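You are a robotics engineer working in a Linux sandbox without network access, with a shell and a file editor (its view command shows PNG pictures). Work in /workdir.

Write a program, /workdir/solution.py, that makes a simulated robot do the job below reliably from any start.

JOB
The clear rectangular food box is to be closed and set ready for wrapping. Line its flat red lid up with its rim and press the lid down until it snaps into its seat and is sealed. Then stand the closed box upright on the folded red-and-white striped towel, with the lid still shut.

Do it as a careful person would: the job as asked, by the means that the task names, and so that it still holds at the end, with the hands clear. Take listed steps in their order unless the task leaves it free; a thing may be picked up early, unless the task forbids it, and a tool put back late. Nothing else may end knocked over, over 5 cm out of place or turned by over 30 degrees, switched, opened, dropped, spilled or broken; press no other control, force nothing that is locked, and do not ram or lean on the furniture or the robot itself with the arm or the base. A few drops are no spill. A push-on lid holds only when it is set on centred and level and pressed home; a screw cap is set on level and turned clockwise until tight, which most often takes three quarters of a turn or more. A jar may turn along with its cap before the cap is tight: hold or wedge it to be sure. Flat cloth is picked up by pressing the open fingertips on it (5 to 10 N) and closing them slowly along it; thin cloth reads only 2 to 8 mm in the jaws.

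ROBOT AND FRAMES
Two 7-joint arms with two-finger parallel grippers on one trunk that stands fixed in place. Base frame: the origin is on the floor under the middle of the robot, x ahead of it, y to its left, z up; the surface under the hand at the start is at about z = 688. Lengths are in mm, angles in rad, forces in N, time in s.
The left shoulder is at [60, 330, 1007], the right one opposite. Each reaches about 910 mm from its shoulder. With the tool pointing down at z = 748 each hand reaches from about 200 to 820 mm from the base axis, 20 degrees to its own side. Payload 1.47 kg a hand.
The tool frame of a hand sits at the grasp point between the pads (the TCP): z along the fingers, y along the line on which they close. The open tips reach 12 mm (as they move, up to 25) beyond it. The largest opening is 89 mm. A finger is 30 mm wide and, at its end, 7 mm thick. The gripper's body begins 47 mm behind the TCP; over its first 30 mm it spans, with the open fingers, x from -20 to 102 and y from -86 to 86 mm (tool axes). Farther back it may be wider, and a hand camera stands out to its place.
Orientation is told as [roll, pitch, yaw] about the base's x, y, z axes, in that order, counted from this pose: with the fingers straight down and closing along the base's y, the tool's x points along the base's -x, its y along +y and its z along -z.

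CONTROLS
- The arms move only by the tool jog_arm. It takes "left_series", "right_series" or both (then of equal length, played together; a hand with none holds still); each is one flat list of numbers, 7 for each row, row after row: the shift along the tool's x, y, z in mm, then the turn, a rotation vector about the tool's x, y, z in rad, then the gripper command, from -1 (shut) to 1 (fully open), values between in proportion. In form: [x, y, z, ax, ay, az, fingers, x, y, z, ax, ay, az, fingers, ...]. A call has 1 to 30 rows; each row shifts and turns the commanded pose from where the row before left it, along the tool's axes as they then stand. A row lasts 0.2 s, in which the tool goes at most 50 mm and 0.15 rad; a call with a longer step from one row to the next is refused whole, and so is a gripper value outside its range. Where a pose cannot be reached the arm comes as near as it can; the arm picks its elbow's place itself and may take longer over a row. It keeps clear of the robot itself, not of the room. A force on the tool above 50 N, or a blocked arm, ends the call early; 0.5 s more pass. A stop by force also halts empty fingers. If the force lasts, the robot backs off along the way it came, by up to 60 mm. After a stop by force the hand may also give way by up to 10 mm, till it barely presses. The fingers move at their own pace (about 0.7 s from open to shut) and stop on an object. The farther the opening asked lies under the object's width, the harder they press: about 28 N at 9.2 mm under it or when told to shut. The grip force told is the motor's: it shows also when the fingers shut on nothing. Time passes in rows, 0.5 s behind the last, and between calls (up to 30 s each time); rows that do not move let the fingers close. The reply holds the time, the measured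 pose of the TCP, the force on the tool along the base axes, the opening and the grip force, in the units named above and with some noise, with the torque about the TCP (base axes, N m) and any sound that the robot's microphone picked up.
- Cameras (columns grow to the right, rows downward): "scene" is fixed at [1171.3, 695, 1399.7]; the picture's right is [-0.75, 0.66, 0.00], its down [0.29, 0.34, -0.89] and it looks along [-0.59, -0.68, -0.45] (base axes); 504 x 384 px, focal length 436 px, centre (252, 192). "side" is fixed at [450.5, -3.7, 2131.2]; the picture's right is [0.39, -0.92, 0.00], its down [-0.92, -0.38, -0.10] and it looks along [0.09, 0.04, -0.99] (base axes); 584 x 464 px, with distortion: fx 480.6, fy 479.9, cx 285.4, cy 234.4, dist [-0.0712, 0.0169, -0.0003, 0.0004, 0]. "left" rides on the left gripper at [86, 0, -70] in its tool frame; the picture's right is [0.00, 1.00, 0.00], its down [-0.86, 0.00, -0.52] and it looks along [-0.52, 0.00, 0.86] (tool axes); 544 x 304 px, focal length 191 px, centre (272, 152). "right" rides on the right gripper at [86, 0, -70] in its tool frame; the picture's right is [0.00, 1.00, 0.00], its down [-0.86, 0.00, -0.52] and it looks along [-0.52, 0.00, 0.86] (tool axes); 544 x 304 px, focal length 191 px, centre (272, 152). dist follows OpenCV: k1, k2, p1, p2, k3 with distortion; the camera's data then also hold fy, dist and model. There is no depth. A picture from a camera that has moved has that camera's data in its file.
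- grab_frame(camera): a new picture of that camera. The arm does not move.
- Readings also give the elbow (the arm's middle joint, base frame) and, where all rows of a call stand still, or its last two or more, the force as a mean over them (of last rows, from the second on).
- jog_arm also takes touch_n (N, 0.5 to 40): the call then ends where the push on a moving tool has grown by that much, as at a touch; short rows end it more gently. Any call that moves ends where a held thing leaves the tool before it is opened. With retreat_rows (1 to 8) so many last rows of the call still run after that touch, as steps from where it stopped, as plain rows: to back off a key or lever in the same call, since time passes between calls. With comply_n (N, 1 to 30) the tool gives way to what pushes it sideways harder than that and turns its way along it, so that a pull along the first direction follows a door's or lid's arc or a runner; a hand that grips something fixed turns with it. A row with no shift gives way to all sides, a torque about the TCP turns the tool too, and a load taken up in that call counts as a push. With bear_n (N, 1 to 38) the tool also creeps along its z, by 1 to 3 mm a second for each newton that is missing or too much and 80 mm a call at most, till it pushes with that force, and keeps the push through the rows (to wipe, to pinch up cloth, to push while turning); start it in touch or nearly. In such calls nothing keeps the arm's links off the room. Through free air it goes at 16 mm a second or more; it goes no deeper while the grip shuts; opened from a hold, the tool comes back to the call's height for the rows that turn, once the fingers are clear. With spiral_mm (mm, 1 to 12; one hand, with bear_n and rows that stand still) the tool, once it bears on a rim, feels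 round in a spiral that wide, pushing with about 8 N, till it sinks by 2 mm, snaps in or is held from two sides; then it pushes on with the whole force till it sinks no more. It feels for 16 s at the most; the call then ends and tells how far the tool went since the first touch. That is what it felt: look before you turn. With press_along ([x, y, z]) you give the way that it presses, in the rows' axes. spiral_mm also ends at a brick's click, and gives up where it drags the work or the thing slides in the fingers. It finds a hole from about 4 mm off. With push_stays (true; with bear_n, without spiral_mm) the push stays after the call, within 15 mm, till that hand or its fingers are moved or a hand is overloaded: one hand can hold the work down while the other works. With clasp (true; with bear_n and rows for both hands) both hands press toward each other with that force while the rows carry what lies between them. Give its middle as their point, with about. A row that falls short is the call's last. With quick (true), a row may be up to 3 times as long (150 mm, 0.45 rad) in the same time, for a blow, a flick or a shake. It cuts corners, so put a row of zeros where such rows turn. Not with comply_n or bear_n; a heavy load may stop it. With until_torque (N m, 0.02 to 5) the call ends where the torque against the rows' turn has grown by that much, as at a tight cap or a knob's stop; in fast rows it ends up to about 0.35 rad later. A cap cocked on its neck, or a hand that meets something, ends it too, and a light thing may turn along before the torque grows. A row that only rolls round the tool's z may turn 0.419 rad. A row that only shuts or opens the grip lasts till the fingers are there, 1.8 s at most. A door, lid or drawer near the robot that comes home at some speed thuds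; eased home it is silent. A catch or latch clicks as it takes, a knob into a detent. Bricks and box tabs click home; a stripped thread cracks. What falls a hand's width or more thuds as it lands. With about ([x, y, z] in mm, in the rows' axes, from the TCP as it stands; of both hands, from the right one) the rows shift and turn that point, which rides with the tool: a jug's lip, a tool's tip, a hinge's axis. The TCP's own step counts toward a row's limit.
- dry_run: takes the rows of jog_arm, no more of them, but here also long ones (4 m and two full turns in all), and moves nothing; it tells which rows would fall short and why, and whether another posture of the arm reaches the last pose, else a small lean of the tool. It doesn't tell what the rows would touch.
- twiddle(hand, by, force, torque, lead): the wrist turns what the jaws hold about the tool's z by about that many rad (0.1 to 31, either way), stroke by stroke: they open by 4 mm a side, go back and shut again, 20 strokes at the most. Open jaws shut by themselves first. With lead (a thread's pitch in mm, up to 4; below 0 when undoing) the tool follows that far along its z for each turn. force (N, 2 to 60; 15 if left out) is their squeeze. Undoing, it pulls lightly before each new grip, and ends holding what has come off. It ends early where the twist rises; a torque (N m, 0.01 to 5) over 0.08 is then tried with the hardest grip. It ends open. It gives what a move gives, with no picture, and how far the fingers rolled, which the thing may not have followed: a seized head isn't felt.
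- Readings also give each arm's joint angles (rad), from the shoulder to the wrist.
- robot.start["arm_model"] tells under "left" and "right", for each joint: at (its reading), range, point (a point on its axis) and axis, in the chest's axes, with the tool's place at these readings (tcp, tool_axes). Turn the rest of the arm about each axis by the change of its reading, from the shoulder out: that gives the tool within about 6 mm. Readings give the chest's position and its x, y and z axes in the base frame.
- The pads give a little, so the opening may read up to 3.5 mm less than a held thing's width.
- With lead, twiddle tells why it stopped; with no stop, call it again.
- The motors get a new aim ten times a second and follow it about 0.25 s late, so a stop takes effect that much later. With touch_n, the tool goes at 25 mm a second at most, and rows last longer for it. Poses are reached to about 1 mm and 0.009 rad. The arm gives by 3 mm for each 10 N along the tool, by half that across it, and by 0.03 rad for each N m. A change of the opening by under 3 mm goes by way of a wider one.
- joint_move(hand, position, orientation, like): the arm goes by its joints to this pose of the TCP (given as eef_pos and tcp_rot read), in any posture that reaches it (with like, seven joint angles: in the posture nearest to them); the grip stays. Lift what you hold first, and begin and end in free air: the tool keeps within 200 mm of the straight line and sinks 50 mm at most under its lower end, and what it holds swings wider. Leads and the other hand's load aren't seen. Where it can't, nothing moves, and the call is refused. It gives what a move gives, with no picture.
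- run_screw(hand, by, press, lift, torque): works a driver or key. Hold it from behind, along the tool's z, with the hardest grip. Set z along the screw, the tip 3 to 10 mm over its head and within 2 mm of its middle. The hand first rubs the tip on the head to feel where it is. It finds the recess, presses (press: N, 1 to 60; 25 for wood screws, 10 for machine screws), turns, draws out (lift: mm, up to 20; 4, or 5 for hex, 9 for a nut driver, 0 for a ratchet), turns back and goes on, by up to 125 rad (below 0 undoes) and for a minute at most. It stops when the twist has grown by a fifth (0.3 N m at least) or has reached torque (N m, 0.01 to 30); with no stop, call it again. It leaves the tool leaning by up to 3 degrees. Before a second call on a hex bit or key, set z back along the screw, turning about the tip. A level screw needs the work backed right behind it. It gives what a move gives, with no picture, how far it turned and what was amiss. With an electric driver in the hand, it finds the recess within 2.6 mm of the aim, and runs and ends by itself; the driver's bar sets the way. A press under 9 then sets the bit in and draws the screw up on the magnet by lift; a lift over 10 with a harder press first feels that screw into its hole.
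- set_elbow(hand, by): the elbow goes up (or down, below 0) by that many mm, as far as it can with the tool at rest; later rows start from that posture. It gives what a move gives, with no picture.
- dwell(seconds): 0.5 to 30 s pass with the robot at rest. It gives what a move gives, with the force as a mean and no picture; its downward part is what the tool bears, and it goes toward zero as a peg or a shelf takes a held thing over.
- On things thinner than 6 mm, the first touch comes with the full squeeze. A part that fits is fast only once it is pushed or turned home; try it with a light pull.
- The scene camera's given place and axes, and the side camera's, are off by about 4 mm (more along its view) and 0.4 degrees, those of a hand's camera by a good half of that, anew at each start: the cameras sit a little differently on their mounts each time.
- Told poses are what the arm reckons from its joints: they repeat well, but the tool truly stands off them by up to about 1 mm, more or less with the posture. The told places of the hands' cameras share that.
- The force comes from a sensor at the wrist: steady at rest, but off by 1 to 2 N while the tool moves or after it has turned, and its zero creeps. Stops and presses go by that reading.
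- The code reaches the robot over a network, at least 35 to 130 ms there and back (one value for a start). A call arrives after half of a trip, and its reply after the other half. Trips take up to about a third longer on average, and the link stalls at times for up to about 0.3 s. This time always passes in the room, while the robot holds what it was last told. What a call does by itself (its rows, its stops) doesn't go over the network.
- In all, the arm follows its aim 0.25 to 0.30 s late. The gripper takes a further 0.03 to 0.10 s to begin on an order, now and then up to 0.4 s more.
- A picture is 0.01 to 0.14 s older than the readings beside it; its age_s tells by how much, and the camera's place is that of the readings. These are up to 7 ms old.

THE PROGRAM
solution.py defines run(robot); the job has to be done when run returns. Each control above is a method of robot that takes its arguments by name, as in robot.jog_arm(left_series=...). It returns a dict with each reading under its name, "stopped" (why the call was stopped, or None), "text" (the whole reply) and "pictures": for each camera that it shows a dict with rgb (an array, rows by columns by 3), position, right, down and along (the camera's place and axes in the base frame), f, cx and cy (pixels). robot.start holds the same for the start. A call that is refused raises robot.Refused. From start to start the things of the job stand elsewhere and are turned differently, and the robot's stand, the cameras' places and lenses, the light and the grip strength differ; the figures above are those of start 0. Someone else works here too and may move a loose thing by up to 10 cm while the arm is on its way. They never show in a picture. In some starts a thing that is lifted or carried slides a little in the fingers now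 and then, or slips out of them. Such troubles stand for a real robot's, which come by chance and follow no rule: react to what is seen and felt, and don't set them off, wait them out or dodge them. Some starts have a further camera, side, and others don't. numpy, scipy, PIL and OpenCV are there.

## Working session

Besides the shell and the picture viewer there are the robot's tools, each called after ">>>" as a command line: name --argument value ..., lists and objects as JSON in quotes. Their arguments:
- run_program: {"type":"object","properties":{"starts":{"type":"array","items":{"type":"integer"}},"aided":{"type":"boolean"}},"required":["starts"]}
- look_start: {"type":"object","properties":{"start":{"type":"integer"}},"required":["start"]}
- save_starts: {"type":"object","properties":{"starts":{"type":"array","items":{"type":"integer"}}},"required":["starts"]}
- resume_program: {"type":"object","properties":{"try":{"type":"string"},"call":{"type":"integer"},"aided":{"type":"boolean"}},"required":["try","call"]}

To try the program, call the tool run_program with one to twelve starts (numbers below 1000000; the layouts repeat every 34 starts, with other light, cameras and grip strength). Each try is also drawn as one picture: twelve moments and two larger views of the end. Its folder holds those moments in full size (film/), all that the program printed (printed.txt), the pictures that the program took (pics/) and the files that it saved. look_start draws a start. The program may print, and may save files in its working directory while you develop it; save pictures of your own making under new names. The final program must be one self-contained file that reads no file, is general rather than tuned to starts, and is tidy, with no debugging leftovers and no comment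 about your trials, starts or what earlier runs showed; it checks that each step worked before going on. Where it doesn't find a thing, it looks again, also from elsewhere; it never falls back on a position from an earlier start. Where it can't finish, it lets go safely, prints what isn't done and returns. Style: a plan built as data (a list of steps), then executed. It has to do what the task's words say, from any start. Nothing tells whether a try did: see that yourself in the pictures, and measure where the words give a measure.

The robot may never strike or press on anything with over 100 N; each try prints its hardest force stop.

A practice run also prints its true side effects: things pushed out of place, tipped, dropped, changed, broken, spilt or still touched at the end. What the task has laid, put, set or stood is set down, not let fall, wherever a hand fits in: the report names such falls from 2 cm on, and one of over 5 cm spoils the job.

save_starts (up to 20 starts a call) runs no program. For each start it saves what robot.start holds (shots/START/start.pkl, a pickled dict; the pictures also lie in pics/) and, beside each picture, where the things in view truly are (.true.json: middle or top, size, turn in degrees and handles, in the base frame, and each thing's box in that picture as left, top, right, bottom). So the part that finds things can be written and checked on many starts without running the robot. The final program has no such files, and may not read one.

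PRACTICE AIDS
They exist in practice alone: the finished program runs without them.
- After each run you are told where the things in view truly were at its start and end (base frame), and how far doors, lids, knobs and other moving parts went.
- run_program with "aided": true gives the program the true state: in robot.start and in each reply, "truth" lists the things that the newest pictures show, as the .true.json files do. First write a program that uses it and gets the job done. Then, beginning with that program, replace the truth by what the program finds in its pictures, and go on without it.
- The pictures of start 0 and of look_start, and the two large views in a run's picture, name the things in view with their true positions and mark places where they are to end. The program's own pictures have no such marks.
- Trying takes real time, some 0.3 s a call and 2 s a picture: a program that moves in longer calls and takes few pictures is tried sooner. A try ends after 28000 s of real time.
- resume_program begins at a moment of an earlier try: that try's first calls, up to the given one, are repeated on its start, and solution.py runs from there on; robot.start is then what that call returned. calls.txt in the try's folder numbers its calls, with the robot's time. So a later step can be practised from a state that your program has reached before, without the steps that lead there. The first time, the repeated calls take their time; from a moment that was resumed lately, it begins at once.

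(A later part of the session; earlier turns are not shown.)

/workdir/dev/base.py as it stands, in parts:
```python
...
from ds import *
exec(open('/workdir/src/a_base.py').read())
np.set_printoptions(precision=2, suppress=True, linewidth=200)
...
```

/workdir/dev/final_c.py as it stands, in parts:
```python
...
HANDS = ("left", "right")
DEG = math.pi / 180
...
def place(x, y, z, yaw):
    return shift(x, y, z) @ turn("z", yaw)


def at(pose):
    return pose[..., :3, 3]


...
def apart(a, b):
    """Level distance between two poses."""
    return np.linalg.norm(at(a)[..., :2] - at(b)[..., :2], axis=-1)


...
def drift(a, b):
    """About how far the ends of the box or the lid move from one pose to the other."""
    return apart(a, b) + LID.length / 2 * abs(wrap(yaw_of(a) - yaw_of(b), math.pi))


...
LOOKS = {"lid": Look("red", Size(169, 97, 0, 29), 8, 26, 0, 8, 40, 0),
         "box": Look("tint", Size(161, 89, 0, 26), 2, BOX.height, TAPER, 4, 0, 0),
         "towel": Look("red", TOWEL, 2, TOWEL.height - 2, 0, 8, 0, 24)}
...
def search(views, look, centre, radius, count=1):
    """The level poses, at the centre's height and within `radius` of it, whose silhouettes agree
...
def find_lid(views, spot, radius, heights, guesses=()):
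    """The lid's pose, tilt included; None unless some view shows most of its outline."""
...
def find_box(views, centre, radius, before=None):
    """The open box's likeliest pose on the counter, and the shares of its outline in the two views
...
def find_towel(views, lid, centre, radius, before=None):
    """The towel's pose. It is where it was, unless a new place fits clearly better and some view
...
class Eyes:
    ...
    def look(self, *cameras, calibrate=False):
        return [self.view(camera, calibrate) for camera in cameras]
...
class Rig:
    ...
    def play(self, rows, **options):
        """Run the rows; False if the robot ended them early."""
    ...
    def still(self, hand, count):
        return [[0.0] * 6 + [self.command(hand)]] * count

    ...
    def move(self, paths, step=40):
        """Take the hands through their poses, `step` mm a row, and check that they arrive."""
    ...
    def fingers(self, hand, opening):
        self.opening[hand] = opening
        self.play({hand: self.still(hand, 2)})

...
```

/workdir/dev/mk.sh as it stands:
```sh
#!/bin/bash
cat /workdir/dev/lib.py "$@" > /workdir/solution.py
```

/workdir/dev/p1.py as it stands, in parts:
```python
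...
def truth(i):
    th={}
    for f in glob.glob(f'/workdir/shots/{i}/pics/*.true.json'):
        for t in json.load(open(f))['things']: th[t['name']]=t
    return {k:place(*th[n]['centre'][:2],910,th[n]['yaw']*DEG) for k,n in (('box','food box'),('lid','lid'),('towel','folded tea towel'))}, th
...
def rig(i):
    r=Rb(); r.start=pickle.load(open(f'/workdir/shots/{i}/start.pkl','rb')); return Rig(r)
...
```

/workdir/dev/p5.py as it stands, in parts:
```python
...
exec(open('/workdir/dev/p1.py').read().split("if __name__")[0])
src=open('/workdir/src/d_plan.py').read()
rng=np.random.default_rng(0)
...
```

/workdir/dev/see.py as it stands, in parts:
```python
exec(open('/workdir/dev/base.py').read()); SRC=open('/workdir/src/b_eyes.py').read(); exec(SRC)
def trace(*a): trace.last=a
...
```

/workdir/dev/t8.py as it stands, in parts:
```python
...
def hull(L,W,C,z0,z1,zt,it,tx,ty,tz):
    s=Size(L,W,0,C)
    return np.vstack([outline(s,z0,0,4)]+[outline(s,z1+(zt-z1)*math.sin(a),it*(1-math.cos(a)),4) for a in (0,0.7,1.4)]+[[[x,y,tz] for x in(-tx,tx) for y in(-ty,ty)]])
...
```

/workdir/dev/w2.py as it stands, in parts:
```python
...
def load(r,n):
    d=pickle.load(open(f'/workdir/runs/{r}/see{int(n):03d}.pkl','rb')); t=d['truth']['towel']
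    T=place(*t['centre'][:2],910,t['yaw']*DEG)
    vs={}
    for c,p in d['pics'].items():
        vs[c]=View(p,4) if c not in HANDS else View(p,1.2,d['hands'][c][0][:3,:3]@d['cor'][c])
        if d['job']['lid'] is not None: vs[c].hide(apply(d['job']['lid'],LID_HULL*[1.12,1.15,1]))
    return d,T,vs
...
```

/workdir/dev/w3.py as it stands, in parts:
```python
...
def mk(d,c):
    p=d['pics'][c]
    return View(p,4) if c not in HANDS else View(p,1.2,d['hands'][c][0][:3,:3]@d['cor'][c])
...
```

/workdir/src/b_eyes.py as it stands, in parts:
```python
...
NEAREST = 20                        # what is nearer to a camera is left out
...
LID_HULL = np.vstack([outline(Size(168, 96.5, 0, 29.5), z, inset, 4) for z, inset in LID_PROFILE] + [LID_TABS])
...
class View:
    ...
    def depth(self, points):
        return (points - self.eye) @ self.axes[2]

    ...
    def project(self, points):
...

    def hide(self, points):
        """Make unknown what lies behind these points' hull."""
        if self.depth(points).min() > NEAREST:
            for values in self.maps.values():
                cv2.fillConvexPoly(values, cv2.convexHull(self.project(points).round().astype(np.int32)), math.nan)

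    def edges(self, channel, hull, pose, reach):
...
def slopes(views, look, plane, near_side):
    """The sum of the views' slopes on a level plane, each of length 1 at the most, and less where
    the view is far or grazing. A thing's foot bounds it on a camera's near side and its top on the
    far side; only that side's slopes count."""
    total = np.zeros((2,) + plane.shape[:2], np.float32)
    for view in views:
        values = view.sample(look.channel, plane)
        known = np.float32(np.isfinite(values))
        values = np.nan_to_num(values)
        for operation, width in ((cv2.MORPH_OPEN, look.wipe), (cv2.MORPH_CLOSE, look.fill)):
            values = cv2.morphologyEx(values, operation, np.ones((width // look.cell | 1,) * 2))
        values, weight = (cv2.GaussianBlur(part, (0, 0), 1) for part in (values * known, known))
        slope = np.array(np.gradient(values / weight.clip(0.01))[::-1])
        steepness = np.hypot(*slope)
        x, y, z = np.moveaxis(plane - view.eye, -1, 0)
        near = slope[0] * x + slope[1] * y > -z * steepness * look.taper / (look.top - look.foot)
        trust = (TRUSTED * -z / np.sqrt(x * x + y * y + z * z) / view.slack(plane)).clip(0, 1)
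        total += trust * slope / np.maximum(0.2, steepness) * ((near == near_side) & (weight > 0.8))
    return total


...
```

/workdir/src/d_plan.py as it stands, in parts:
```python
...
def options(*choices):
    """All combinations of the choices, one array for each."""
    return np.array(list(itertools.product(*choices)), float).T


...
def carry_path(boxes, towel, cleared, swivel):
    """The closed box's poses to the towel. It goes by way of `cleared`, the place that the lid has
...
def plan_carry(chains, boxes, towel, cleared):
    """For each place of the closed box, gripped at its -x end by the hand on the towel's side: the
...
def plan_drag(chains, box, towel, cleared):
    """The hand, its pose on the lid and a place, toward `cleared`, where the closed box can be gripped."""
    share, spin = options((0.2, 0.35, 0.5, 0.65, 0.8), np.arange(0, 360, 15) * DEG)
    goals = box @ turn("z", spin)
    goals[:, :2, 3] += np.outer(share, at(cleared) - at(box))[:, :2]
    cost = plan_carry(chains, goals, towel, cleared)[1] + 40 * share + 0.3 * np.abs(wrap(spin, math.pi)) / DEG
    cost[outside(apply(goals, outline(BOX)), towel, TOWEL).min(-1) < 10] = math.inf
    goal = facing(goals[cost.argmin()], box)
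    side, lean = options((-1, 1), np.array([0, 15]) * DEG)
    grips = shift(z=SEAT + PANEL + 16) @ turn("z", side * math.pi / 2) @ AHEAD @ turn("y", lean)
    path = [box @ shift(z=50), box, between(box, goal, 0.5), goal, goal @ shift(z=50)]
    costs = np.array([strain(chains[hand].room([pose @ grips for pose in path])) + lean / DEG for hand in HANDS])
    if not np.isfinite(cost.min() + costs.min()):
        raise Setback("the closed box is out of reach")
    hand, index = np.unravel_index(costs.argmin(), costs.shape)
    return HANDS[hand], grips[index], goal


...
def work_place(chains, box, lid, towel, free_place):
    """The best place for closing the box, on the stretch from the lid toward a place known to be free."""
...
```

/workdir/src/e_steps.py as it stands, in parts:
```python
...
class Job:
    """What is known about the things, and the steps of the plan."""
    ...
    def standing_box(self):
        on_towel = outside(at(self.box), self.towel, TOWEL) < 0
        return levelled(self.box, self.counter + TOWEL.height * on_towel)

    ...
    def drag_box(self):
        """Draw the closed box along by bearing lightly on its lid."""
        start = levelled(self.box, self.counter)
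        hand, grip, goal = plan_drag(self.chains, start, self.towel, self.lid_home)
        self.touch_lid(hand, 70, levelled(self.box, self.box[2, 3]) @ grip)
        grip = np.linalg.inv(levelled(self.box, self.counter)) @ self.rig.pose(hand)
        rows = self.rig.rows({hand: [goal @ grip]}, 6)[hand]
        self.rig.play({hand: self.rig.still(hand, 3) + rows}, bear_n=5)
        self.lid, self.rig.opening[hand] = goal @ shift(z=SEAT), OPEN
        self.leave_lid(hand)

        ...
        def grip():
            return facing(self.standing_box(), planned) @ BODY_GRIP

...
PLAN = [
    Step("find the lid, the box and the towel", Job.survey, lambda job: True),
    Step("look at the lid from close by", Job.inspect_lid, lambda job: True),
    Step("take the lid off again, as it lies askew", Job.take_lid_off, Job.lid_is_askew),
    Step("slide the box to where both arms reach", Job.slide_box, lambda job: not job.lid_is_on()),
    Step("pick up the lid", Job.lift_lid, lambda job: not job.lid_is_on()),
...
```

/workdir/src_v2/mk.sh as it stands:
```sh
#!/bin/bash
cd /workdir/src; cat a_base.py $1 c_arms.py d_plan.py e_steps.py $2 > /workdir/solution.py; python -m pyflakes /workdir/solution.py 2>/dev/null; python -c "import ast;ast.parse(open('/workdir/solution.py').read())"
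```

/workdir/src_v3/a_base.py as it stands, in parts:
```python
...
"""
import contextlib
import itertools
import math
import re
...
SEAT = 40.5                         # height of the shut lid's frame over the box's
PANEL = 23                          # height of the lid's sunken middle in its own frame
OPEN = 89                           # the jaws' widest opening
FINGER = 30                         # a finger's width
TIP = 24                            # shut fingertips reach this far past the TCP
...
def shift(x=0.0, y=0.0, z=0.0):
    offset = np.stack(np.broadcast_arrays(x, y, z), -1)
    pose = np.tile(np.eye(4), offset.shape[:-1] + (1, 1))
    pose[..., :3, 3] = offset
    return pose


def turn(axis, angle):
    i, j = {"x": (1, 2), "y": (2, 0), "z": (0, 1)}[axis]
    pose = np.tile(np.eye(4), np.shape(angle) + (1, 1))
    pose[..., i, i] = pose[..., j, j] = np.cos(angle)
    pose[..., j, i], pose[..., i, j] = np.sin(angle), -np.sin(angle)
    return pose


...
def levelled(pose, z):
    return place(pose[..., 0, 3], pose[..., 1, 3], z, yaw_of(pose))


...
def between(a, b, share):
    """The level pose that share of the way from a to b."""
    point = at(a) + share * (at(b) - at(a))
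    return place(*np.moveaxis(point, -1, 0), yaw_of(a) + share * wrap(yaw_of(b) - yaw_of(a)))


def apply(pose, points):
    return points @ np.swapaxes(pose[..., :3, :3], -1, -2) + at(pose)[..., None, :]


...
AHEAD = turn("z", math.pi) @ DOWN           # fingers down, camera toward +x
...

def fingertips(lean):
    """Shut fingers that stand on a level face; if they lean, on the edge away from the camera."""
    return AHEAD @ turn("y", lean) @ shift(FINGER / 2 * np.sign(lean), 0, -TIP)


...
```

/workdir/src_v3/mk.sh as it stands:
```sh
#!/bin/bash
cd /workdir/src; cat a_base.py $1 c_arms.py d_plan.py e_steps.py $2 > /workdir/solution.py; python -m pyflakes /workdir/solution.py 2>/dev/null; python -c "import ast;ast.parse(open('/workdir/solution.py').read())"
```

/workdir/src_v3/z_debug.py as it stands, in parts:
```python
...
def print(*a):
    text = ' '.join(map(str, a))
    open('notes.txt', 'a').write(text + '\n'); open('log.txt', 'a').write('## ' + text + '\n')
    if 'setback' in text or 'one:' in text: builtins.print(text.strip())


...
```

```bash
cd /workdir && src/mk.sh b_eyes.py; cp solution.py dev/final_c.py; awk 'length>120' solution.py | wc -l; for r in runs/045_*; do echo $r surveys $(grep -c "look.*('scene',)" $r/notes.txt) drags $(grep -c 'draw the closed' $r/notes.txt) $(grep 'towel at' $r/notes.txt | sed 's/.*ERR//' | cut -c1-10 | uniq | tr '\n' ' '); done
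```

```text
0
runs/045_start120 surveys 7 drags 0 [ 1. -1. [ -1. -1
runs/045_start132 surveys 15 drags 9 [-4. 3. [-6. 10.
runs/045_start173 surveys 7 drags 0 [-4. 0. [-4. 0.
runs/045_start381426 surveys 14 drags 9 [-6. 4.
```

```bash
cd /workdir && sed -n '1,30p' runs/045_start173/notes.txt | cut -c1-135 | tr -s ' '; grep -A2 '_drop' runs/045_start381426/log.txt | grep -v truth | sed -E 's/ T \[.*//' | cut -c1-140 | tail -8
```

```text
 0.0 s find the lid, the box and the towel
 look 1 ('left', 'right') t 5.4 [88.8, 88.8] {'left': array([ 0.61, 1.51, -0.85]), 'right': array([-0. , -0.73, 1.48])}
 look 2 ('scene',) t 5.4 [88.8, 88.8] 
 lid at [328.7 348.8 909.5] yaw 89.8 tilt 0.8 q [] ERR [-1.2 -1.4 0. ] yaw -0.2 (tilt 0.0)
 box at [606.3 407.5 909.4] yaw 49.6 tilt 0.0 q 1.53 ERR [-3.7 -1.5 -0.1] yaw 0.6 (tilt 0.0)
 towel at [380. 552. 909.5] yaw 65.5 tilt 0.0 q [] ERR [-4. 0. 0.] yaw -1.5 (tilt 0.0)
 look 3 ('left', 'right') t 11.7 [88.8, 88.8] {'left': array([-0.21, 1.54, -1.24]), 'right': array([-0.2 , -0.8 , 0.63])}
 look 4 ('scene',) t 11.7 [88.8, 88.8] 
 lid at [327. 349.5 911. ] yaw 89.8 tilt 0.9 q [] ERR [-2.8 -0.7 1.5] yaw -0.2 (tilt 0.0)
 box at [605.8 407.6 910.8] yaw 49.2 tilt 0.0 q 1.6 ERR [-4.2 -1.4 1.3] yaw 0.2 (tilt 0.0)
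 towel at [380. 552. 909.5] yaw 65.5 tilt 0.0 q [] ERR [-4. 0. 0.] yaw -1.5 (tilt 0.0)
 look 5 ('left', 'right') t 19.1 [88.8, 88.8] {'left': array([ 0.26, 1.6 , -0.87]), 'right': array([-0.14, -1.55, 1.35])}
 look 6 ('scene',) t 19.1 [88.8, 88.8] 
 lid at [327.7 349.9 907.3] yaw 89.7 tilt 0.5 q [] ERR [-2.2 -0.2 -2.2] yaw -0.3 (tilt 0.0)
 box at [606.7 408.1 907.2] yaw 49.5 tilt 0.0 q 1.84 ERR [-3.3 -0.9 -2.3] yaw 0.5 (tilt 0.0)
 towel at [380. 552. 909.5] yaw 65.5 tilt 0.0 q [] ERR [-4. 0. 0.] yaw -1.5 (tilt 0.0)
 look 7 ('left', 'right') t 28.6 [88.8, 88.8] {'left': array([ 0.64, 1.79, -0.75]), 'right': array([-0.27, -0.3 , 1.47])}
 look 8 ('scene',) t 28.6 [88.8, 88.8] 
 lid at [329.8 348.4 910.7] yaw 90.1 tilt 0.4 q [] ERR [-0.1 -1.7 1.2] yaw 0.1 (tilt 0.0)
 box at [606.9 407.8 910.3] yaw 49.5 tilt 0.0 q 1.84 ERR [-3.1 -1.2 0.8] yaw 0.5 (tilt 0.0)
 towel at [380. 552. 909.5] yaw 65.5 tilt 0.0 q [] ERR [-4. 0. 0.] yaw -1.5 (tilt 0.0)
 look 9 ('left', 'right') t 38.1 [88.8, 88.8] {'left': array([ 0.6 , 1.46, -0.73]), 'right': array([ 0.04, -0.71, 1.68])}
 look 10 ('scene',) t 38.1 [88.8, 88.8] 
 setback: the lid, the box and the towel are not all to be seen
 48.3 s find the lid, the box and the towel
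 look 11 ('left', 'right') t 50.1 [88.8, 88.8] {'left': array([ 0.27, 1.86, -0.7 ]), 'right': array([-0.05, -0.71, 1.47])}
 look 12 ('scene',) t 50.1 [88.8, 88.8] 
 lid at [328.5 348.8 909.3] yaw 90.0 tilt 0.8 q [] ERR [-1.3 -1.4 -0.2] yaw 0.0 (tilt 0.0)
 box at [606.2 406.9 909.2] yaw 49.4 tilt 0.0 q 1.52 ERR [-3.8 -2.1 -0.3] yaw 0.4 (tilt 0.0)
 towel at [380. 552. 909.5] yaw 65.5 tilt 0.0 q [] ERR [-4. 0. 0.] yaw -1.5 (tilt 0.0)
114 t=190.9 jog_arm stand_box>_drop>move {'left_series': 9}
      left  p [821.6, 303.4, 967.2] r [0.0, 67.0, 107.1] F [0.0, 0.0, -1.2]
--
115 t=191.7 jog_arm stand_box>_drop>move {'left_series': 2}
      left  p [822.5, 304.3, 968.0] r [-0.4, 66.9, 106.8] F [0.0, -0.1, -1.2]
```

```bash
cd /workdir && cat > dev/w6.py <<'E'
exec(open('/workdir/dev/w3.py').read().split("def one")[0])
def one(r):
    ds=[pickle.load(open(f'{r}/see{i:03d}.pkl','rb')) for i in range(1,11)]
    P={k:place(*t['centre'][:2],910,t['yaw']*DEG) for k,t in ds[-1]['truth'].items()}
    out=[]
    for keep in (5,2,1):
        line=[]
        for n in range(1,6):
            views=[mk(ds[2*i],c) for i in range(max(0,n-keep),n) for c in HANDS]+[mk(ds[2*n-1],'scene')]
            lid=find_lid(views,(500,0),800,range(600,1101,25))
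            if lid is None:
                m=sorted([x for z in range(600,1101,25) for x in search(views,LOOKS['lid'],np.r_[500,0,z],800)],key=lambda x:-x[0])[:2]
                line.append('NOLID%s'%[(round(float(s),1),at(p).tolist()) for s,p in m]); continue
            mid=np.r_[500,0,lid[2,3]]; box,sh=find_box(views,mid,800); tw=find_towel(views,lid,mid,800)
            line.append('%.0f/%.0f(%.1f)/%s'%(drift(lid,P['lid']),drift(box,P['box']),sh,'-' if tw is None else round(apart(tw,P['towel']))))
        out.append('%s keep %d: %s'%(r[-8:],keep,'  '.join(line)))
    return '\n'.join(out)
with Pool(4) as p: print('\n'.join(p.map(one,sorted(glob.glob('/workdir/runs/045_*')),1)))
E
OMP_NUM_THREADS=1 timeout 570 python dev/w6.py
```

```text
start120 keep 5: 1/4(1.4)/1  1/3(1.4)/1  1/4(1.4)/7  1/4(1.4)/1  1/3(1.4)/10
start120 keep 2: 1/4(1.4)/1  1/3(1.4)/1  1/7(1.4)/7  1/6(1.4)/1  1/3(1.4)/1
start120 keep 1: 1/4(1.4)/1  1/1175(0.6)/-  1/7(1.4)/7  1/4(1.3)/1  1/2(1.4)/9
start132 keep 5: 3/2(1.5)/5  4/2(1.6)/5  3/2(1.7)/5  3/2(1.8)/5  3/2(1.8)/5
start132 keep 2: 3/2(1.5)/5  4/2(1.6)/5  3/2(1.6)/5  2/2(1.8)/5  3/2(1.7)/5
start132 keep 1: 3/2(1.5)/5  4/2(1.2)/-  3/5(1.6)/5  3/1(1.6)/5  3/2(1.5)/5
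start173 keep 5: 2/5(1.5)/4  3/5(1.6)/9  3/6(1.8)/9  2/4(1.8)/9  2/4(1.9)/9
start173 keep 2: 2/5(1.5)/4  3/5(1.6)/9  3/6(1.6)/4  2/4(1.7)/4  2/3(1.8)/4
start173 keep 1: 2/5(1.5)/4  3/5(1.2)/4  3/6(1.5)/4  2/4(1.4)/4  NOLID[(1.1, [1036.0, 456.0, 1000.0]), (1.0, [1204.0, 504.0, 900.0])]
rt381426 keep 5: 2/2(1.6)/7  2/2(1.6)/7  1/1(1.6)/7  1/1(1.7)/7  1/1(1.7)/7
rt381426 keep 2: 2/2(1.6)/7  2/2(1.6)/7  1/2(1.3)/4  1/2(1.5)/4  2/2(1.7)/7
rt381426 keep 1: 2/2(1.6)/7  1/674(0.5)/4  1/1(1.3)/4  1/4(1.5)/4  3/2(1.6)/7
```

```bash
cd /workdir && python - <<'E'
def sub(p,pairs):
    s=open(p).read()
    for a,b in pairs:
        assert s.count(a)==1,(p,a); s=s.replace(a,b)
    open(p,'w').write(s)
sub('src/a_base.py',[("import contextlib\n","import contextlib\nimport copy\n"),
('''def fingertips(lean):
    """Shut fingers that stand on a level face; if they lean, on the edge away from the camera."""
    return AHEAD @ turn("y", lean) @ shift(FINGER / 2 * np.sign(lean), 0, -TIP)
''','''def fingertips(lean, tip=TIP):
    """Fingers that stand on a level face; if they lean, on the edge away from the camera."""
    return AHEAD @ turn("y", lean) @ shift(FINGER / 2 * np.sign(lean), 0, -tip)
''')])
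sub('src/b_eyes.py',[('''    def hide(self, points):
        """Make unknown what lies behind these points' hull."""
        if self.depth(points).min() > NEAREST:
            for values in self.maps.values():
                cv2.fillConvexPoly(values, cv2.convexHull(self.project(points).round().astype(np.int32)), math.nan)
''','''    def without(self, points):
        """A copy in which what lies behind these points' hull is unknown."""
        view = copy.deepcopy(self)
        if self.depth(points).min() > NEAREST:
            for values in view.maps.values():
                cv2.fillConvexPoly(values, cv2.convexHull(self.project(points).round().astype(np.int32)), math.nan)
        return view
'''),('''    for view in views:
        view.hide(apply(lid, LID_HULL * [1.12, 1.15, 1]))
''','''    views = [view.without(apply(lid, LID_HULL * [1.12, 1.15, 1])) for view in views]
''')])
sub('src/d_plan.py',[('''    side, lean = options((-1, 1), np.array([0, 15]) * DEG)
    grips = shift(z=SEAT + PANEL + 16) @ turn("z", side * math.pi / 2) @ AHEAD @ turn("y", lean)
''','''    side, lean = options((-1, 1), np.array([0, 15, 30, 45]) * DEG)
    grips = shift(z=SEAT + PANEL) @ turn("z", side * math.pi / 2) @ fingertips(lean, 16)
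''')])
sub('src/e_steps.py',[("self.rig.play({hand: self.rig.still(hand, 3) + rows}, bear_n=5)","self.rig.play({hand: self.rig.still(hand, 3) + rows}, bear_n=5, press_along=(-grip[2, :3]).tolist())")])
E
cat > src/z_fault.py <<'E'

_hold = Job.check_hold
def _drop(self):
    self.nhold = getattr(self, 'nhold', 0) + 1
    sag = _hold(self)
    if self.nhold != 4: return sag
    hand, = self.grips
    gap = [110, 85, 65, 45][int(self.rig.robot.start['left_eef_pos'][0] * 10) % 4]
    over = carry_path(self.start_pose, self.towel, self.lid_home, self.swivel)[3]
    d = apart(self.box, over)
    pose = between(levelled(self.box, over[2, 3]), over, max(0, 1 - gap / d))
    self.rig.move({hand: [shift(z=sag) @ pose @ self.grips[hand]]}, 30)
    print('setback injected: drop at', gap)
    self.rig.fingers(hand, OPEN)
    self.rig.move({hand: [shift(*pose[:3, 0] * -60) @ self.rig.pose(hand)]}, 30)
    self.rig.fingers(hand, 0)
    return _hold(self)
Job.check_hold = _drop
_stand = Job.stand_box
def _stand2(self):
    self.start_pose = self.standing_box(); return _stand(self)
PLAN[:] = [s._replace(action=_stand2) if s.action is _stand else s for s in PLAN]
E
cat > dev/p11.py <<'E'
exec(open('/workdir/dev/p1.py').read().split("if __name__")[0])
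from multiprocessing import Pool
def one(i):
    g=rig(i); w,th=truth(i); ch=g.chains; lid,towel=w['lid'],w['towel']
    W=work_place(ch,w['box'],lid,towel,w['box']); sw,_=plan_carry(ch,W[None],towel,lid); P=carry_path(W,towel,lid,sw[0]); out=[]
    for gap in (35,65,100,140):
        b=levelled(between(P[1],P[3],max(0,1-gap/apart(P[1],P[3]))),910)
        try: h,grip,goal=plan_drag(ch,b,towel,lid); out.append(round(math.acos(-grip[2,2])/DEG))
        except Setback: out.append('X')
    return '%d:%s'%(i,','.join(map(str,out)))
with Pool(4) as p: print(' '.join(p.map(one,range(34),1)))
E
OMP_NUM_THREADS=1 timeout 500 python dev/p11.py
```

```text
0:45,30,30,30 1:30,30,15,15 2:45,30,30,30 3:0,0,0,0 4:0,0,0,0 5:15,15,15,15 6:30,30,15,15 7:30,30,30,30 8:30,30,30,30 9:30,15,15,15 10:30,30,15,15 11:0,0,0,0 12:X,X,X,45 13:0,0,0,0 14:30,30,30,30 15:30,30,30,15 16:30,30,15,15 17:30,15,15,15 18:45,45,30,30 19:15,15,15,15 20:30,30,30,15 21:30,30,30,15 22:45,45,45,30 23:30,30,30,15 24:30,30,15,15 25:30,30,30,30 26:30,30,30,15 27:15,15,15,15 28:30,30,30,30 29:X,X,45,45 30:30,30,30,15 31:45,45,30,30 32:30,30,30,30 33:45,30,30,30
```

```bash
cd /workdir && ls && ls src dev && cat src/mk.sh && wc -l src/* solution.py
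```

```text
dev
pics
runs
shots
solution.py
src
src_v1
src_v2
src_v3
start0
dev:
base.py
c1.png
c2.png
cache.py
cal.pkl
clasp.py
clear.py
crop.py
ds.py
e1.py
e10.py
e11.py
e12.py
e13.py
e14.py
e15.py
e16.py
e17.py
e2.py
e3.py
e4.py
e5.py
e6.py
e7.py
e8.py
e9.py
ends.png
ends.py
eye1.py
final_a.py
final_b.py
final_c.py
k1.py
k2.py
k3.py
kin.py
kin2.py
lib.py
m_scene.png
m_side.png
mk.sh
mont.py
o1.txt
o10.txt
o2.txt
p1.py
p10.py
p11.py
p2.py
p5.py
p6.py
p7.py
p8.py
p9.py
q1.py
s1.py
s10.py
s11.py
s2.py
s3.py
s4.py
s5.py
s6.py
s7.py
s8.py
s9.py
see.py
summ.py
t1.py
t10.py
t11.py
t12.py
t13.py
t14.py
t15.py
t16.py
t17.py
t18.py
t2.py
t3.py
t4.py
t5.py
t6.py
t7.py
t8.py
t9.py
v.png
v1.py
v2.py
view.py
w1.py
w2.py
w3.pkl
w3.py
w4.pkl
w4.py
w5.py
w6.py
x1.py
x2.py
x3.py

src:
a_base.py
b_aided.py
b_eyes.py
c_arms.py
d_plan.py
e_steps.py
mk.sh
z_debug.py
z_fault.py
z_fault2.py
z_lookouts.py
z_noside.py
#!/bin/bash
cd /workdir/src; cat a_base.py $1 c_arms.py d_plan.py e_steps.py $2 > /workdir/solution.py; python -m pyflakes /workdir/solution.py 2>/dev/null; python -c "import ast;ast.parse(open('/workdir/solution.py').read())"
   179 src/a_base.py
    45 src/b_aided.py
   237 src/b_eyes.py
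   188 src/c_arms.py
   205 src/d_plan.py
   524 src/e_steps.py
     2 src/mk.sh
    78 src/z_debug.py
    22 src/z_fault.py
    20 src/z_fault2.py
     8 src/z_lookouts.py
     6 src/z_noside.py
  1331 solution.py
  2845 total
```

```bash
cd /workdir && cat src/a_base.py src/b_eyes.py
```

```text
"""Close the clear food box with its red lid and stand it on the striped towel.

The lid is wider than a gripper opens, so both hands clasp it by its ends. The open box is first
slid to a place that both arms reach. The closed box is carried by its body, under the lid's skirt.
Poses are 4 x 4 matrices (mm); a thing's frame lies under its middle, with x along its long side.
"""
import contextlib
import copy
import itertools
import math
import re
from collections import namedtuple

import cv2
import numpy as np
from scipy.spatial.transform import Rotation

HANDS = ("left", "right")
DEG = math.pi / 180

Size = namedtuple("Size", "length width height corner")
BOX = Size(162, 90, 61, 21)         # at the rim
LID = Size(170, 98, 27, 25)         # standing on its two end tabs
TOWEL = Size(161, 161, 17, 6)
TAB_DROP = 10                       # how far the tabs hang below the lid's skirt
SEAT = 40.5                         # height of the shut lid's frame over the box's
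PANEL = 23                          # height of the lid's sunken middle in its own frame

OPEN = 89                           # the jaws' widest opening
FINGER = 30                         # a finger's width
TIP = 24                            # shut fingertips reach this far past the TCP


class Setback(Exception):
    """A step did not work, or things are not as it expected."""


class Unseen(Setback):
    """The pictures do not show a thing."""


# ---------------------------------------------------------------------------------------- geometry

def shift(x=0.0, y=0.0, z=0.0):
    offset = np.stack(np.broadcast_arrays(x, y, z), -1)
    pose = np.tile(np.eye(4), offset.shape[:-1] + (1, 1))
    pose[..., :3, 3] = offset
    return pose


def turn(axis, angle):
    i, j = {"x": (1, 2), "y": (2, 0), "z": (0, 1)}[axis]
    pose = np.tile(np.eye(4), np.shape(angle) + (1, 1))
    pose[..., i, i] = pose[..., j, j] = np.cos(angle)
    pose[..., j, i], pose[..., i, j] = np.sin(angle), -np.sin(angle)
    return pose


def place(x, y, z, yaw):
    return shift(x, y, z) @ turn("z", yaw)


def at(pose):
    return pose[..., :3, 3]


def yaw_of(pose):
    return np.arctan2(pose[..., 1, 0], pose[..., 0, 0])


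def tilt_of(pose):
    return math.acos(min(1.0, pose[2, 2]))


def levelled(pose, z):
    return place(pose[..., 0, 3], pose[..., 1, 3], z, yaw_of(pose))


def leftward(pose):
    """The same place of a symmetric thing, with its x axis pointing to the robot's left."""
    return pose @ turn("z", np.where(pose[..., 1, 0] < 0, math.pi, 0.0))


def facing(pose, like):
    """The same place of a symmetric thing, turned end for end if that is nearer to `like`."""
    return pose @ turn("z", math.pi * (pose[:3, 0] @ like[:3, 0] < 0))


def wrap(angle, period=2 * math.pi):
    return (angle + period / 2) % period - period / 2


def apart(a, b):
    """Level distance between two poses."""
    return np.linalg.norm(at(a)[..., :2] - at(b)[..., :2], axis=-1)


def bearing(a, b):
    """The level direction from one pose to another."""
    way = at(b) - at(a)
    return np.arctan2(way[..., 1], way[..., 0])


def drift(a, b):
    """About how far the ends of the box or the lid move from one pose to the other."""
    return apart(a, b) + LID.length / 2 * abs(wrap(yaw_of(a) - yaw_of(b), math.pi))


def between(a, b, share):
    """The level pose that share of the way from a to b."""
    point = at(a) + share * (at(b) - at(a))
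    return place(*np.moveaxis(point, -1, 0), yaw_of(a) + share * wrap(yaw_of(b) - yaw_of(a)))


def apply(pose, points):
    return points @ np.swapaxes(pose[..., :3, :3], -1, -2) + at(pose)[..., None, :]


def outline(size, z=0.0, inset=0.0, step=6.0):
    """Evenly spaced points round a thing's rounded rectangle, anticlockwise."""
    angle = np.concatenate([np.linspace(k, k + 1, 12) for k in range(4)]) * math.pi / 2
    signs = np.repeat([[1, 1], [-1, 1], [-1, -1], [1, -1]], 12, 0)
    points = (signs * (np.array(size[:2]) / 2 - size.corner)
              + (size.corner - inset) * np.c_[np.cos(angle), np.sin(angle)])
    points = resample(points, round(2 * (size.length + size.width - size.corner) / step))
    return np.c_[points, np.full(len(points), z)]


def resample(loop, count):
    closed = np.vstack([loop, loop[:1]])
    run = np.r_[0, np.cumsum(np.linalg.norm(np.diff(closed, axis=0), axis=1))]
    marks = np.linspace(0, run[-1], count, endpoint=False)
    return np.stack([np.interp(marks, run, column) for column in closed.T], 1)


def outside(points, pose, size):
    """Level distance of the points from a thing's outline, below zero within it."""
    local = (points[..., :2] - pose[:2, 3]) @ pose[:2, :2]
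    over = np.abs(local) - (np.array(size[:2]) / 2 - size.corner)
    return np.linalg.norm(over.clip(0), axis=-1) + over.max(-1).clip(None, 0) - size.corner


# ------------------------------------------------------------------------------------------- grips

DOWN = np.diag([-1.0, 1.0, -1.0, 1.0])      # the tool at roll, pitch and yaw zero
AHEAD = turn("z", math.pi) @ DOWN           # fingers down, camera toward +x
WALL_LEAN = 6 * DEG                         # the box's walls taper by this much
BODY_GRIP = shift(-57, 0, 23.5) @ AHEAD @ turn("y", 67 * DEG)


def face_grip(normal, distance, along, z, outward, side, lean):
    """The tool from above at an upright face of a thing, closing across that face. The wrist leans
    off the face by `outward`, and by `lean` away from the camera, which is on the given side."""
    return (turn("z", normal) @ shift(distance, along, z) @ turn("y", outward)
            @ turn("z", side * math.pi / 2) @ AHEAD @ turn("y", lean))


def wall_grip(wall, along, side, lean, tip=0.0):
    """A pinch on one of the open box's four walls; `tip` leans it further, for more reach."""
    distance = np.where(wall % 2, BOX.width, BOX.length) / 2 - 5
    return face_grip(wall * math.pi / 2, distance, along, BOX.height - 1, WALL_LEAN + tip, side, lean)


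def clasp_grip(hand, lean, gap=0.0, z=0.0):
    """Shut fingers that bear with their step on the lid's tab, both cameras on its -y side."""
    normal, side = (0.0, -1) if hand == "left" else (math.pi, 1)
    return face_grip(normal, LID.length / 2 + gap, 0, 21 + z, 13 * DEG, side, lean) @ shift(0, 13 * side, -14)


def fingertips(lean, tip=TIP):
    """Fingers that stand on a level face; if they lean, on the edge away from the camera."""
    return AHEAD @ turn("y", lean) @ shift(FINGER / 2 * np.sign(lean), 0, -tip)


def backed(pose, distance):
    """The tool drawn back along its own axis."""
    return pose @ shift(z=-distance)


# ------------------------------------------------------------------------------------------ seeing

NEAREST = 20                        # what is nearer to a camera is left out
TRUSTED = 8                         # a view counts in full where it places things to within this
TAPER = 12                          # how far the box's foot is set in from its rim

# The shapes that are fitted to the pictures, each as points on its convex hull.
LID_PROFILE = ((8, 0), (24.5, 0), (26.5, 2), (27.5, 7.5))           # height, inset
LID_TABS = list(itertools.product((-84, 84), (-19, 19), [0]))
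LID_HULL = np.vstack([outline(Size(168, 96.5, 0, 29.5), z, inset, 4) for z, inset in LID_PROFILE] + [LID_TABS])
RIM = outline(Size(164, 91, 0, 29), 59, 0, 4)
BOX_HULL = np.vstack([RIM, outline(Size(164, 91, 0, 29), 2, TAPER, 4)])
FINGER_PROFILE = ((45, 11), (51.5, 11), (53.5, -25), (45, -25))     # y and z in the tool's frame
OPEN_FINGERS = [np.array([[x, side * y, z] for x in (-16, 14.5) for y, z in FINGER_PROFILE]) for side in (-1, 1)]

# How a thing is looked for: the map that shows it, its outline, the heights of its foot and its
# top, how far the foot is set in, the grain of the search, and the widths of the patches to wipe
# from the map and of the gaps to fill in it.
Look = namedtuple("Look", "channel size foot top taper cell wipe fill")
LOOKS = {"lid": Look("red", Size(169, 97, 0, 29), 8, 26, 0, 8, 40, 0),
         "box": Look("tint", Size(161, 89, 0, 26), 2, BOX.height, TAPER, 4, 0, 0),
         "towel": Look("red", TOWEL, 2, TOWEL.height - 2, 0, 8, 0, 24)}


class View:
    """A picture's camera, and maps of it in which a thing stands about 1 above its surroundings:
    "red" for the lid and the towel, "tint" for the clear box's faint tint. NaN means unknown."""

    def __init__(self, picture, error, correction=0.0):
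        self.eye = np.array(picture["position"], float) + correction
        self.axes = np.array([picture[name] for name in ("right", "down", "along")], float)
        self.focal = np.array([picture["f"], picture.get("fy", picture["f"])])
        self.centre = np.array([picture["cx"], picture["cy"]]) - 0.5
        self.dist = picture.get("dist", np.zeros(5))
        self.error = error
        rgb = cv2.GaussianBlur(picture["rgb"].astype(np.float32), (0, 0), 0.6) + 1
        least, most = rgb.min(2), rgb.max(2)
        unclipped = most < 252
        white = np.median(rgb[unclipped & (least >= np.percentile(least[unclipped], 70))], 0)
        r, g, b = np.moveaxis(rgb * (white.mean() / white), 2, 0)
        green = np.where(unclipped, np.log(g / r), 0)
        pale = (least > 0.35 * white.min()) & (np.abs(green) < 0.13) & (np.abs(np.log(b / g)) < 0.2)
        pale = cv2.erode(np.uint8(pale), np.ones((3, 3))) > 0
        red = ((r - g - np.abs(g - b)) / (r + 25) - 0.06) / 0.24
        strong = (r - g) / (0.8 * cv2.dilate(r - g, np.ones((5, 5))).clip(5))   # low where red bleeds into the dark
        self.maps = {"red": np.minimum(red, strong).clip(0, 1),
                     "tint": np.where(pale, (green - 0.09 * np.log(g)) / 0.03, np.float32(math.nan))}

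    def depth(self, points):
        return (points - self.eye) @ self.axes[2]

    def slack(self, points):
        """How far off the camera's error may put these points."""
        return self.error * np.hypot(1, np.linalg.norm(points - self.eye, axis=-1) / 500)

    def project(self, points):
        x, y, depth = np.moveaxis((points - self.eye) @ self.axes.T, -1, 0)
        x, y = (np.where(depth > NEAREST, value / depth.clip(NEAREST), 9) for value in (x, y))
        k1, k2, p1, p2, k3 = self.dist
        rr = (x * x + y * y).clip(None, 4)
        scale = 1 + rr * (k1 + rr * (k2 + rr * k3))
        return self.centre + self.focal * np.stack([x * scale + 2 * p1 * x * y + p2 * (rr + 2 * x * x),
                                                    y * scale + 2 * p2 * x * y + p1 * (rr + 2 * y * y)], -1)

    def sample(self, channel, points):
        pixels = self.project(points).astype(np.float32)
        return cv2.remap(self.maps[channel], pixels, None, cv2.INTER_LINEAR, borderValue=math.nan)

    def without(self, points):
        """A copy in which what lies behind these points' hull is unknown."""
        view = copy.deepcopy(self)
        if self.depth(points).min() > NEAREST:
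            for values in view.maps.values():
                cv2.fillConvexPoly(values, cv2.convexHull(self.project(points).round().astype(np.int32)), math.nan)
        return view

    def edges(self, channel, hull, pose, reach):
        """Where the map falls off near a convex hull's silhouette. For those of its 100 points
        that have such an edge: the point in the hull's frame, the normal and the offset of the
        plane through the edge and the camera, and the size of a pixel there."""
        points = apply(pose, hull)
        points = points[self.depth(points) > NEAREST]
        if len(points) < len(hull) / 3:
            return np.empty((0, 8))
        points = resample(points[cv2.convexHull(np.float32(self.project(points)), returnPoints=False)[:, 0]], 100)
        normals = np.cross(np.roll(points, -1, 0) - np.roll(points, 1, 0), points - self.eye)
        normals /= np.linalg.norm(normals, axis=1, keepdims=True)
        pixel = np.linalg.norm(points - self.eye, axis=1) / self.focal[0]
        offsets = np.outer(np.maximum(max(reach / 12, 0.7), 0.6 * pixel), np.arange(-15, 16))
        profile = self.sample(channel, points[:, None] + offsets[..., None] * normals[:, None])
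        profile = (np.roll(profile, 1, 0) + profile + np.roll(profile, -1, 0)) / 3
        fall = np.nan_to_num(sum(profile[:, 3 - k:28 - k] - profile[:, 3 + k:28 + k] for k in (1, 2, 3)) / 3)
        offsets = offsets[:, 3:-3]
        pick = np.arange(len(points)), (fall / (1 + (offsets / (reach + 2 * pixel[:, None])) ** 2)).argmax(1)
        marks = np.c_[apply(np.linalg.inv(pose), points), normals, (points * normals).sum(1) + offsets[pick], pixel]
        return marks[fall[pick] > 0.3]


def fit(views, channel, hulls, seed, spread, reaches):
    """The pose near `seed` that lays the hulls' silhouettes on the edges in the views, and the
    share of them that then fits in each view. `spread` is how far the pose may be off along and
    about the base's axes. Each camera may also be off, by its error."""
    pose, slips = seed.copy(), np.zeros((len(views), 3))
    stiffness = np.r_[spread, np.repeat([view.slack(at(seed)) for view in views], 3)] ** -2.0
    for reach in reaches:
        marks = [np.vstack([view.edges(channel, hull, shift(*slip) @ pose, reach) for hull in hulls])
                 for view, slip in zip(views, slips)]
        owner = np.repeat(np.eye(len(views)), [len(part) for part in marks], 0)
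        points, normals, levels, pixel = np.split(np.vstack(marks), [3, 6, 7], 1)
        noise = np.hypot(0.6, 0.5 * pixel[:, 0])
        for scale in np.hypot(noise, reach / np.array([[2], [4], [6]])):
            arms = points @ pose[:3, :3].T
            miss = levels[:, 0] - (normals * (arms + at(pose) + owner @ slips)).sum(1)
            rates = np.c_[normals, np.cross(arms, normals), np.repeat(owner, 3, 1) * np.tile(normals, len(views))]
            pulls = rates.T * (0.5 * scale / (scale ** 2 + miss ** 2)) ** 2
            turned = Rotation.from_matrix(pose[:3, :3] @ seed[:3, :3].T).as_rotvec()
            gone = np.r_[at(pose) - at(seed), turned, slips.ravel()]
            step = np.linalg.solve(pulls @ rates + np.diag(stiffness), pulls @ miss - stiffness * gone)
            pose[:3, 3] += step[:3]
            pose[:3, :3] = Rotation.from_rotvec(step[3:6]).as_matrix() @ pose[:3, :3]
            slips += step[6:].reshape(-1, 3)
    return pose, (np.abs(miss) < 2 * noise) @ owner / 100 / len(hulls)


def slopes(views, look, plane, near_side):
    """The sum of the views' slopes on a level plane, each of length 1 at the most, and less where
    the view is far or grazing. A thing's foot bounds it on a camera's near side and its top on the
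    far side; only that side's slopes count."""
    total = np.zeros((2,) + plane.shape[:2], np.float32)
    for view in views:
        values = view.sample(look.channel, plane)
        known = np.float32(np.isfinite(values))
        values = np.nan_to_num(values)
        for operation, width in ((cv2.MORPH_OPEN, look.wipe), (cv2.MORPH_CLOSE, look.fill)):
            values = cv2.morphologyEx(values, operation, np.ones((width // look.cell | 1,) * 2))
        values, weight = (cv2.GaussianBlur(part, (0, 0), 1) for part in (values * known, known))
        slope = np.array(np.gradient(values / weight.clip(0.01))[::-1])
        steepness = np.hypot(*slope)
        x, y, z = np.moveaxis(plane - view.eye, -1, 0)
        near = slope[0] * x + slope[1] * y > -z * steepness * look.taper / (look.top - look.foot)
        trust = (TRUSTED * -z / np.sqrt(x * x + y * y + z * z) / view.slack(plane)).clip(0, 1)
        total += trust * slope / np.maximum(0.2, steepness) * ((near == near_side) & (weight > 0.8))
    return total


def search(views, look, centre, radius, count=1):
    """The level poses, at the centre's height and within `radius` of it, whose silhouettes agree
    best with the slopes in the views, each with its score: 1 for a full match in one view."""
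    margin = math.ceil(math.hypot(*look.size[:2]) / 2 / look.cell) + 1
    ticks = np.arange(-margin - radius // look.cell, margin + radius // look.cell + 1) * look.cell
    yaws = np.linspace(0, math.pi, 180 // look.cell, endpoint=False)
    scores = np.zeros((len(yaws),) + (len(ticks) - 2 * margin,) * 2, np.float32)
    for height, inset, near_side in ((look.foot, look.taper, True), (look.top, 0, False)):
        plane = centre + np.stack(np.broadcast_arrays(ticks, ticks[:, None], height), -1)
        field = slopes(views, look, plane, near_side)
        for score, ring in zip(scores, apply(turn("z", yaws), outline(look.size, 0, inset, 2))):
            run_x, run_y, _ = (np.roll(ring, -1, 0) - np.roll(ring, 1, 0)).T
            x, y, _ = (ring / look.cell + margin).round().astype(int).T
            for part, inward in zip(field, (-run_y, run_x)):
                kernel = np.zeros((2 * margin + 1,) * 2, np.float32)
                np.add.at(kernel, (y, x), inward / np.hypot(run_x, run_y).sum())
                score += cv2.matchTemplate(part, kernel, cv2.TM_CCORR)
    peaks = scores.max(0)
    y, x = np.nonzero(peaks == cv2.dilate(peaks, np.ones((7, 7))))
    y, x = np.array([y, x])[:, np.argsort(-peaks[y, x])[:count]]
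    yaw = yaws[scores[:, y, x].argmax(0)]
    poses = place(centre[0] + ticks[x + margin], centre[1] + ticks[y + margin], centre[2], yaw)
    return list(zip(peaks[y, x], poses))


def find_lid(views, spot, radius, heights, guesses=()):
    """The lid's pose, tilt included; None unless some view shows most of its outline."""
    matches = [match for z in heights for match in search(views, LOOKS["lid"], np.r_[spot[:2], z], radius)]
    seeds = [pose for _, pose in sorted(matches, key=lambda match: -match[0])[:3]] + list(guesses)
    results = [fit(views, "red", [LID_HULL], seed, (99, 99, 40, 0.1, 0.1, 1), (24, 12, 6, 3)) for seed in seeds]
    pose, shares = max(results, key=lambda result: result[1].sum())
    return pose if shares.max() > 0.55 else None


def find_box(views, centre, radius, before=None):
    """The open box's likeliest pose on the counter, and the shares of its outline in the two views
    that show it best, added up. A place that fits hardly better than its last one is not believed."""
    seeds = [(0.0, pose) for _, pose in search(views, LOOKS["box"], centre, radius, 6)]
    results = []
    for bonus, seed in seeds + ([] if before is None else [(0.08, before)]):
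        pose, shares = fit(views, "tint", [RIM, BOX_HULL], seed, (20, 20, 0.5, 1e-3, 1e-3, 0.3), (12, 6, 3, 3))
        results.append((shares.sum() + bonus, pose, np.sort(shares)[-2:].sum()))
    return max(results, key=lambda result: result[0])[1:]


def find_towel(views, lid, centre, radius, before=None):
    """The towel's pose. It is where it was, unless a new place fits clearly better and some view
    shows most of its outline there."""
    def score(some, pose):
        return search(some, LOOKS["towel"], at(pose), 0)[0][0]

    views = [view.without(apply(lid, LID_HULL * [1.12, 1.15, 1])) for view in views]
    to_beat = 0 if before is None else 1.3 * score(views, before)
    for total, pose in search(views, LOOKS["towel"], centre, radius, 3):
        if total > to_beat and max(score([view], pose) for view in views) > 0.55:
            return pose
    return before


def camera_error(picture, backdrop, tool):
    """How far a hand's camera sits from its told place, in the tool's axes, going by where it shows
    the open fingers. `backdrop` is a grey picture in which they are dark on a light ground."""
    view = View(picture, 0.01)
    view.maps["dark"] = np.float32(backdrop) / -50
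    seen, _ = fit([view], "dark", OPEN_FINGERS, tool, (6, 6, 6, 1e-4, 1e-4, 1e-4), (8, 4, 2, 2))
    return (at(tool) - at(seen)) @ tool[:3, :3]


class Eyes:
    """The cameras, with what has been learnt about how those on the hands sit."""

    def __init__(self, rig):
        self.rig = rig
        self.fixed = [camera for camera in rig.now["pictures"] if camera not in HANDS]
        self.mounts, self.backdrops, self.errors = {}, {}, dict.fromkeys(HANDS, np.zeros(3))
        for hand in HANDS:
            picture, back = rig.now["pictures"][hand], np.linalg.inv(rig.pose(hand))
            self.mounts[hand] = apply(back, np.array([picture["position"]]))[0], back[:3, :3] @ picture["along"]
            self.backdrops[hand] = picture["rgb"].mean(2) * (rig.width(hand) > OPEN - 1)

    def view(self, camera, calibrate=False):
        picture = self.rig.call("grab_frame", camera=camera)["pictures"][camera]
        if camera in self.fixed:
            return View(picture, 4)
        tool = self.rig.pose(camera)
        if calibrate and self.rig.width(camera) > OPEN - 1:
            self.backdrops[camera] = np.maximum(self.backdrops[camera], picture["rgb"].mean(2))
            self.errors[camera] = camera_error(picture, self.backdrops[camera], tool)
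        return View(picture, 1.2, tool[:3, :3] @ self.errors[camera])

    def look(self, *cameras, calibrate=False):
        return [self.view(camera, calibrate) for camera in cameras]
```

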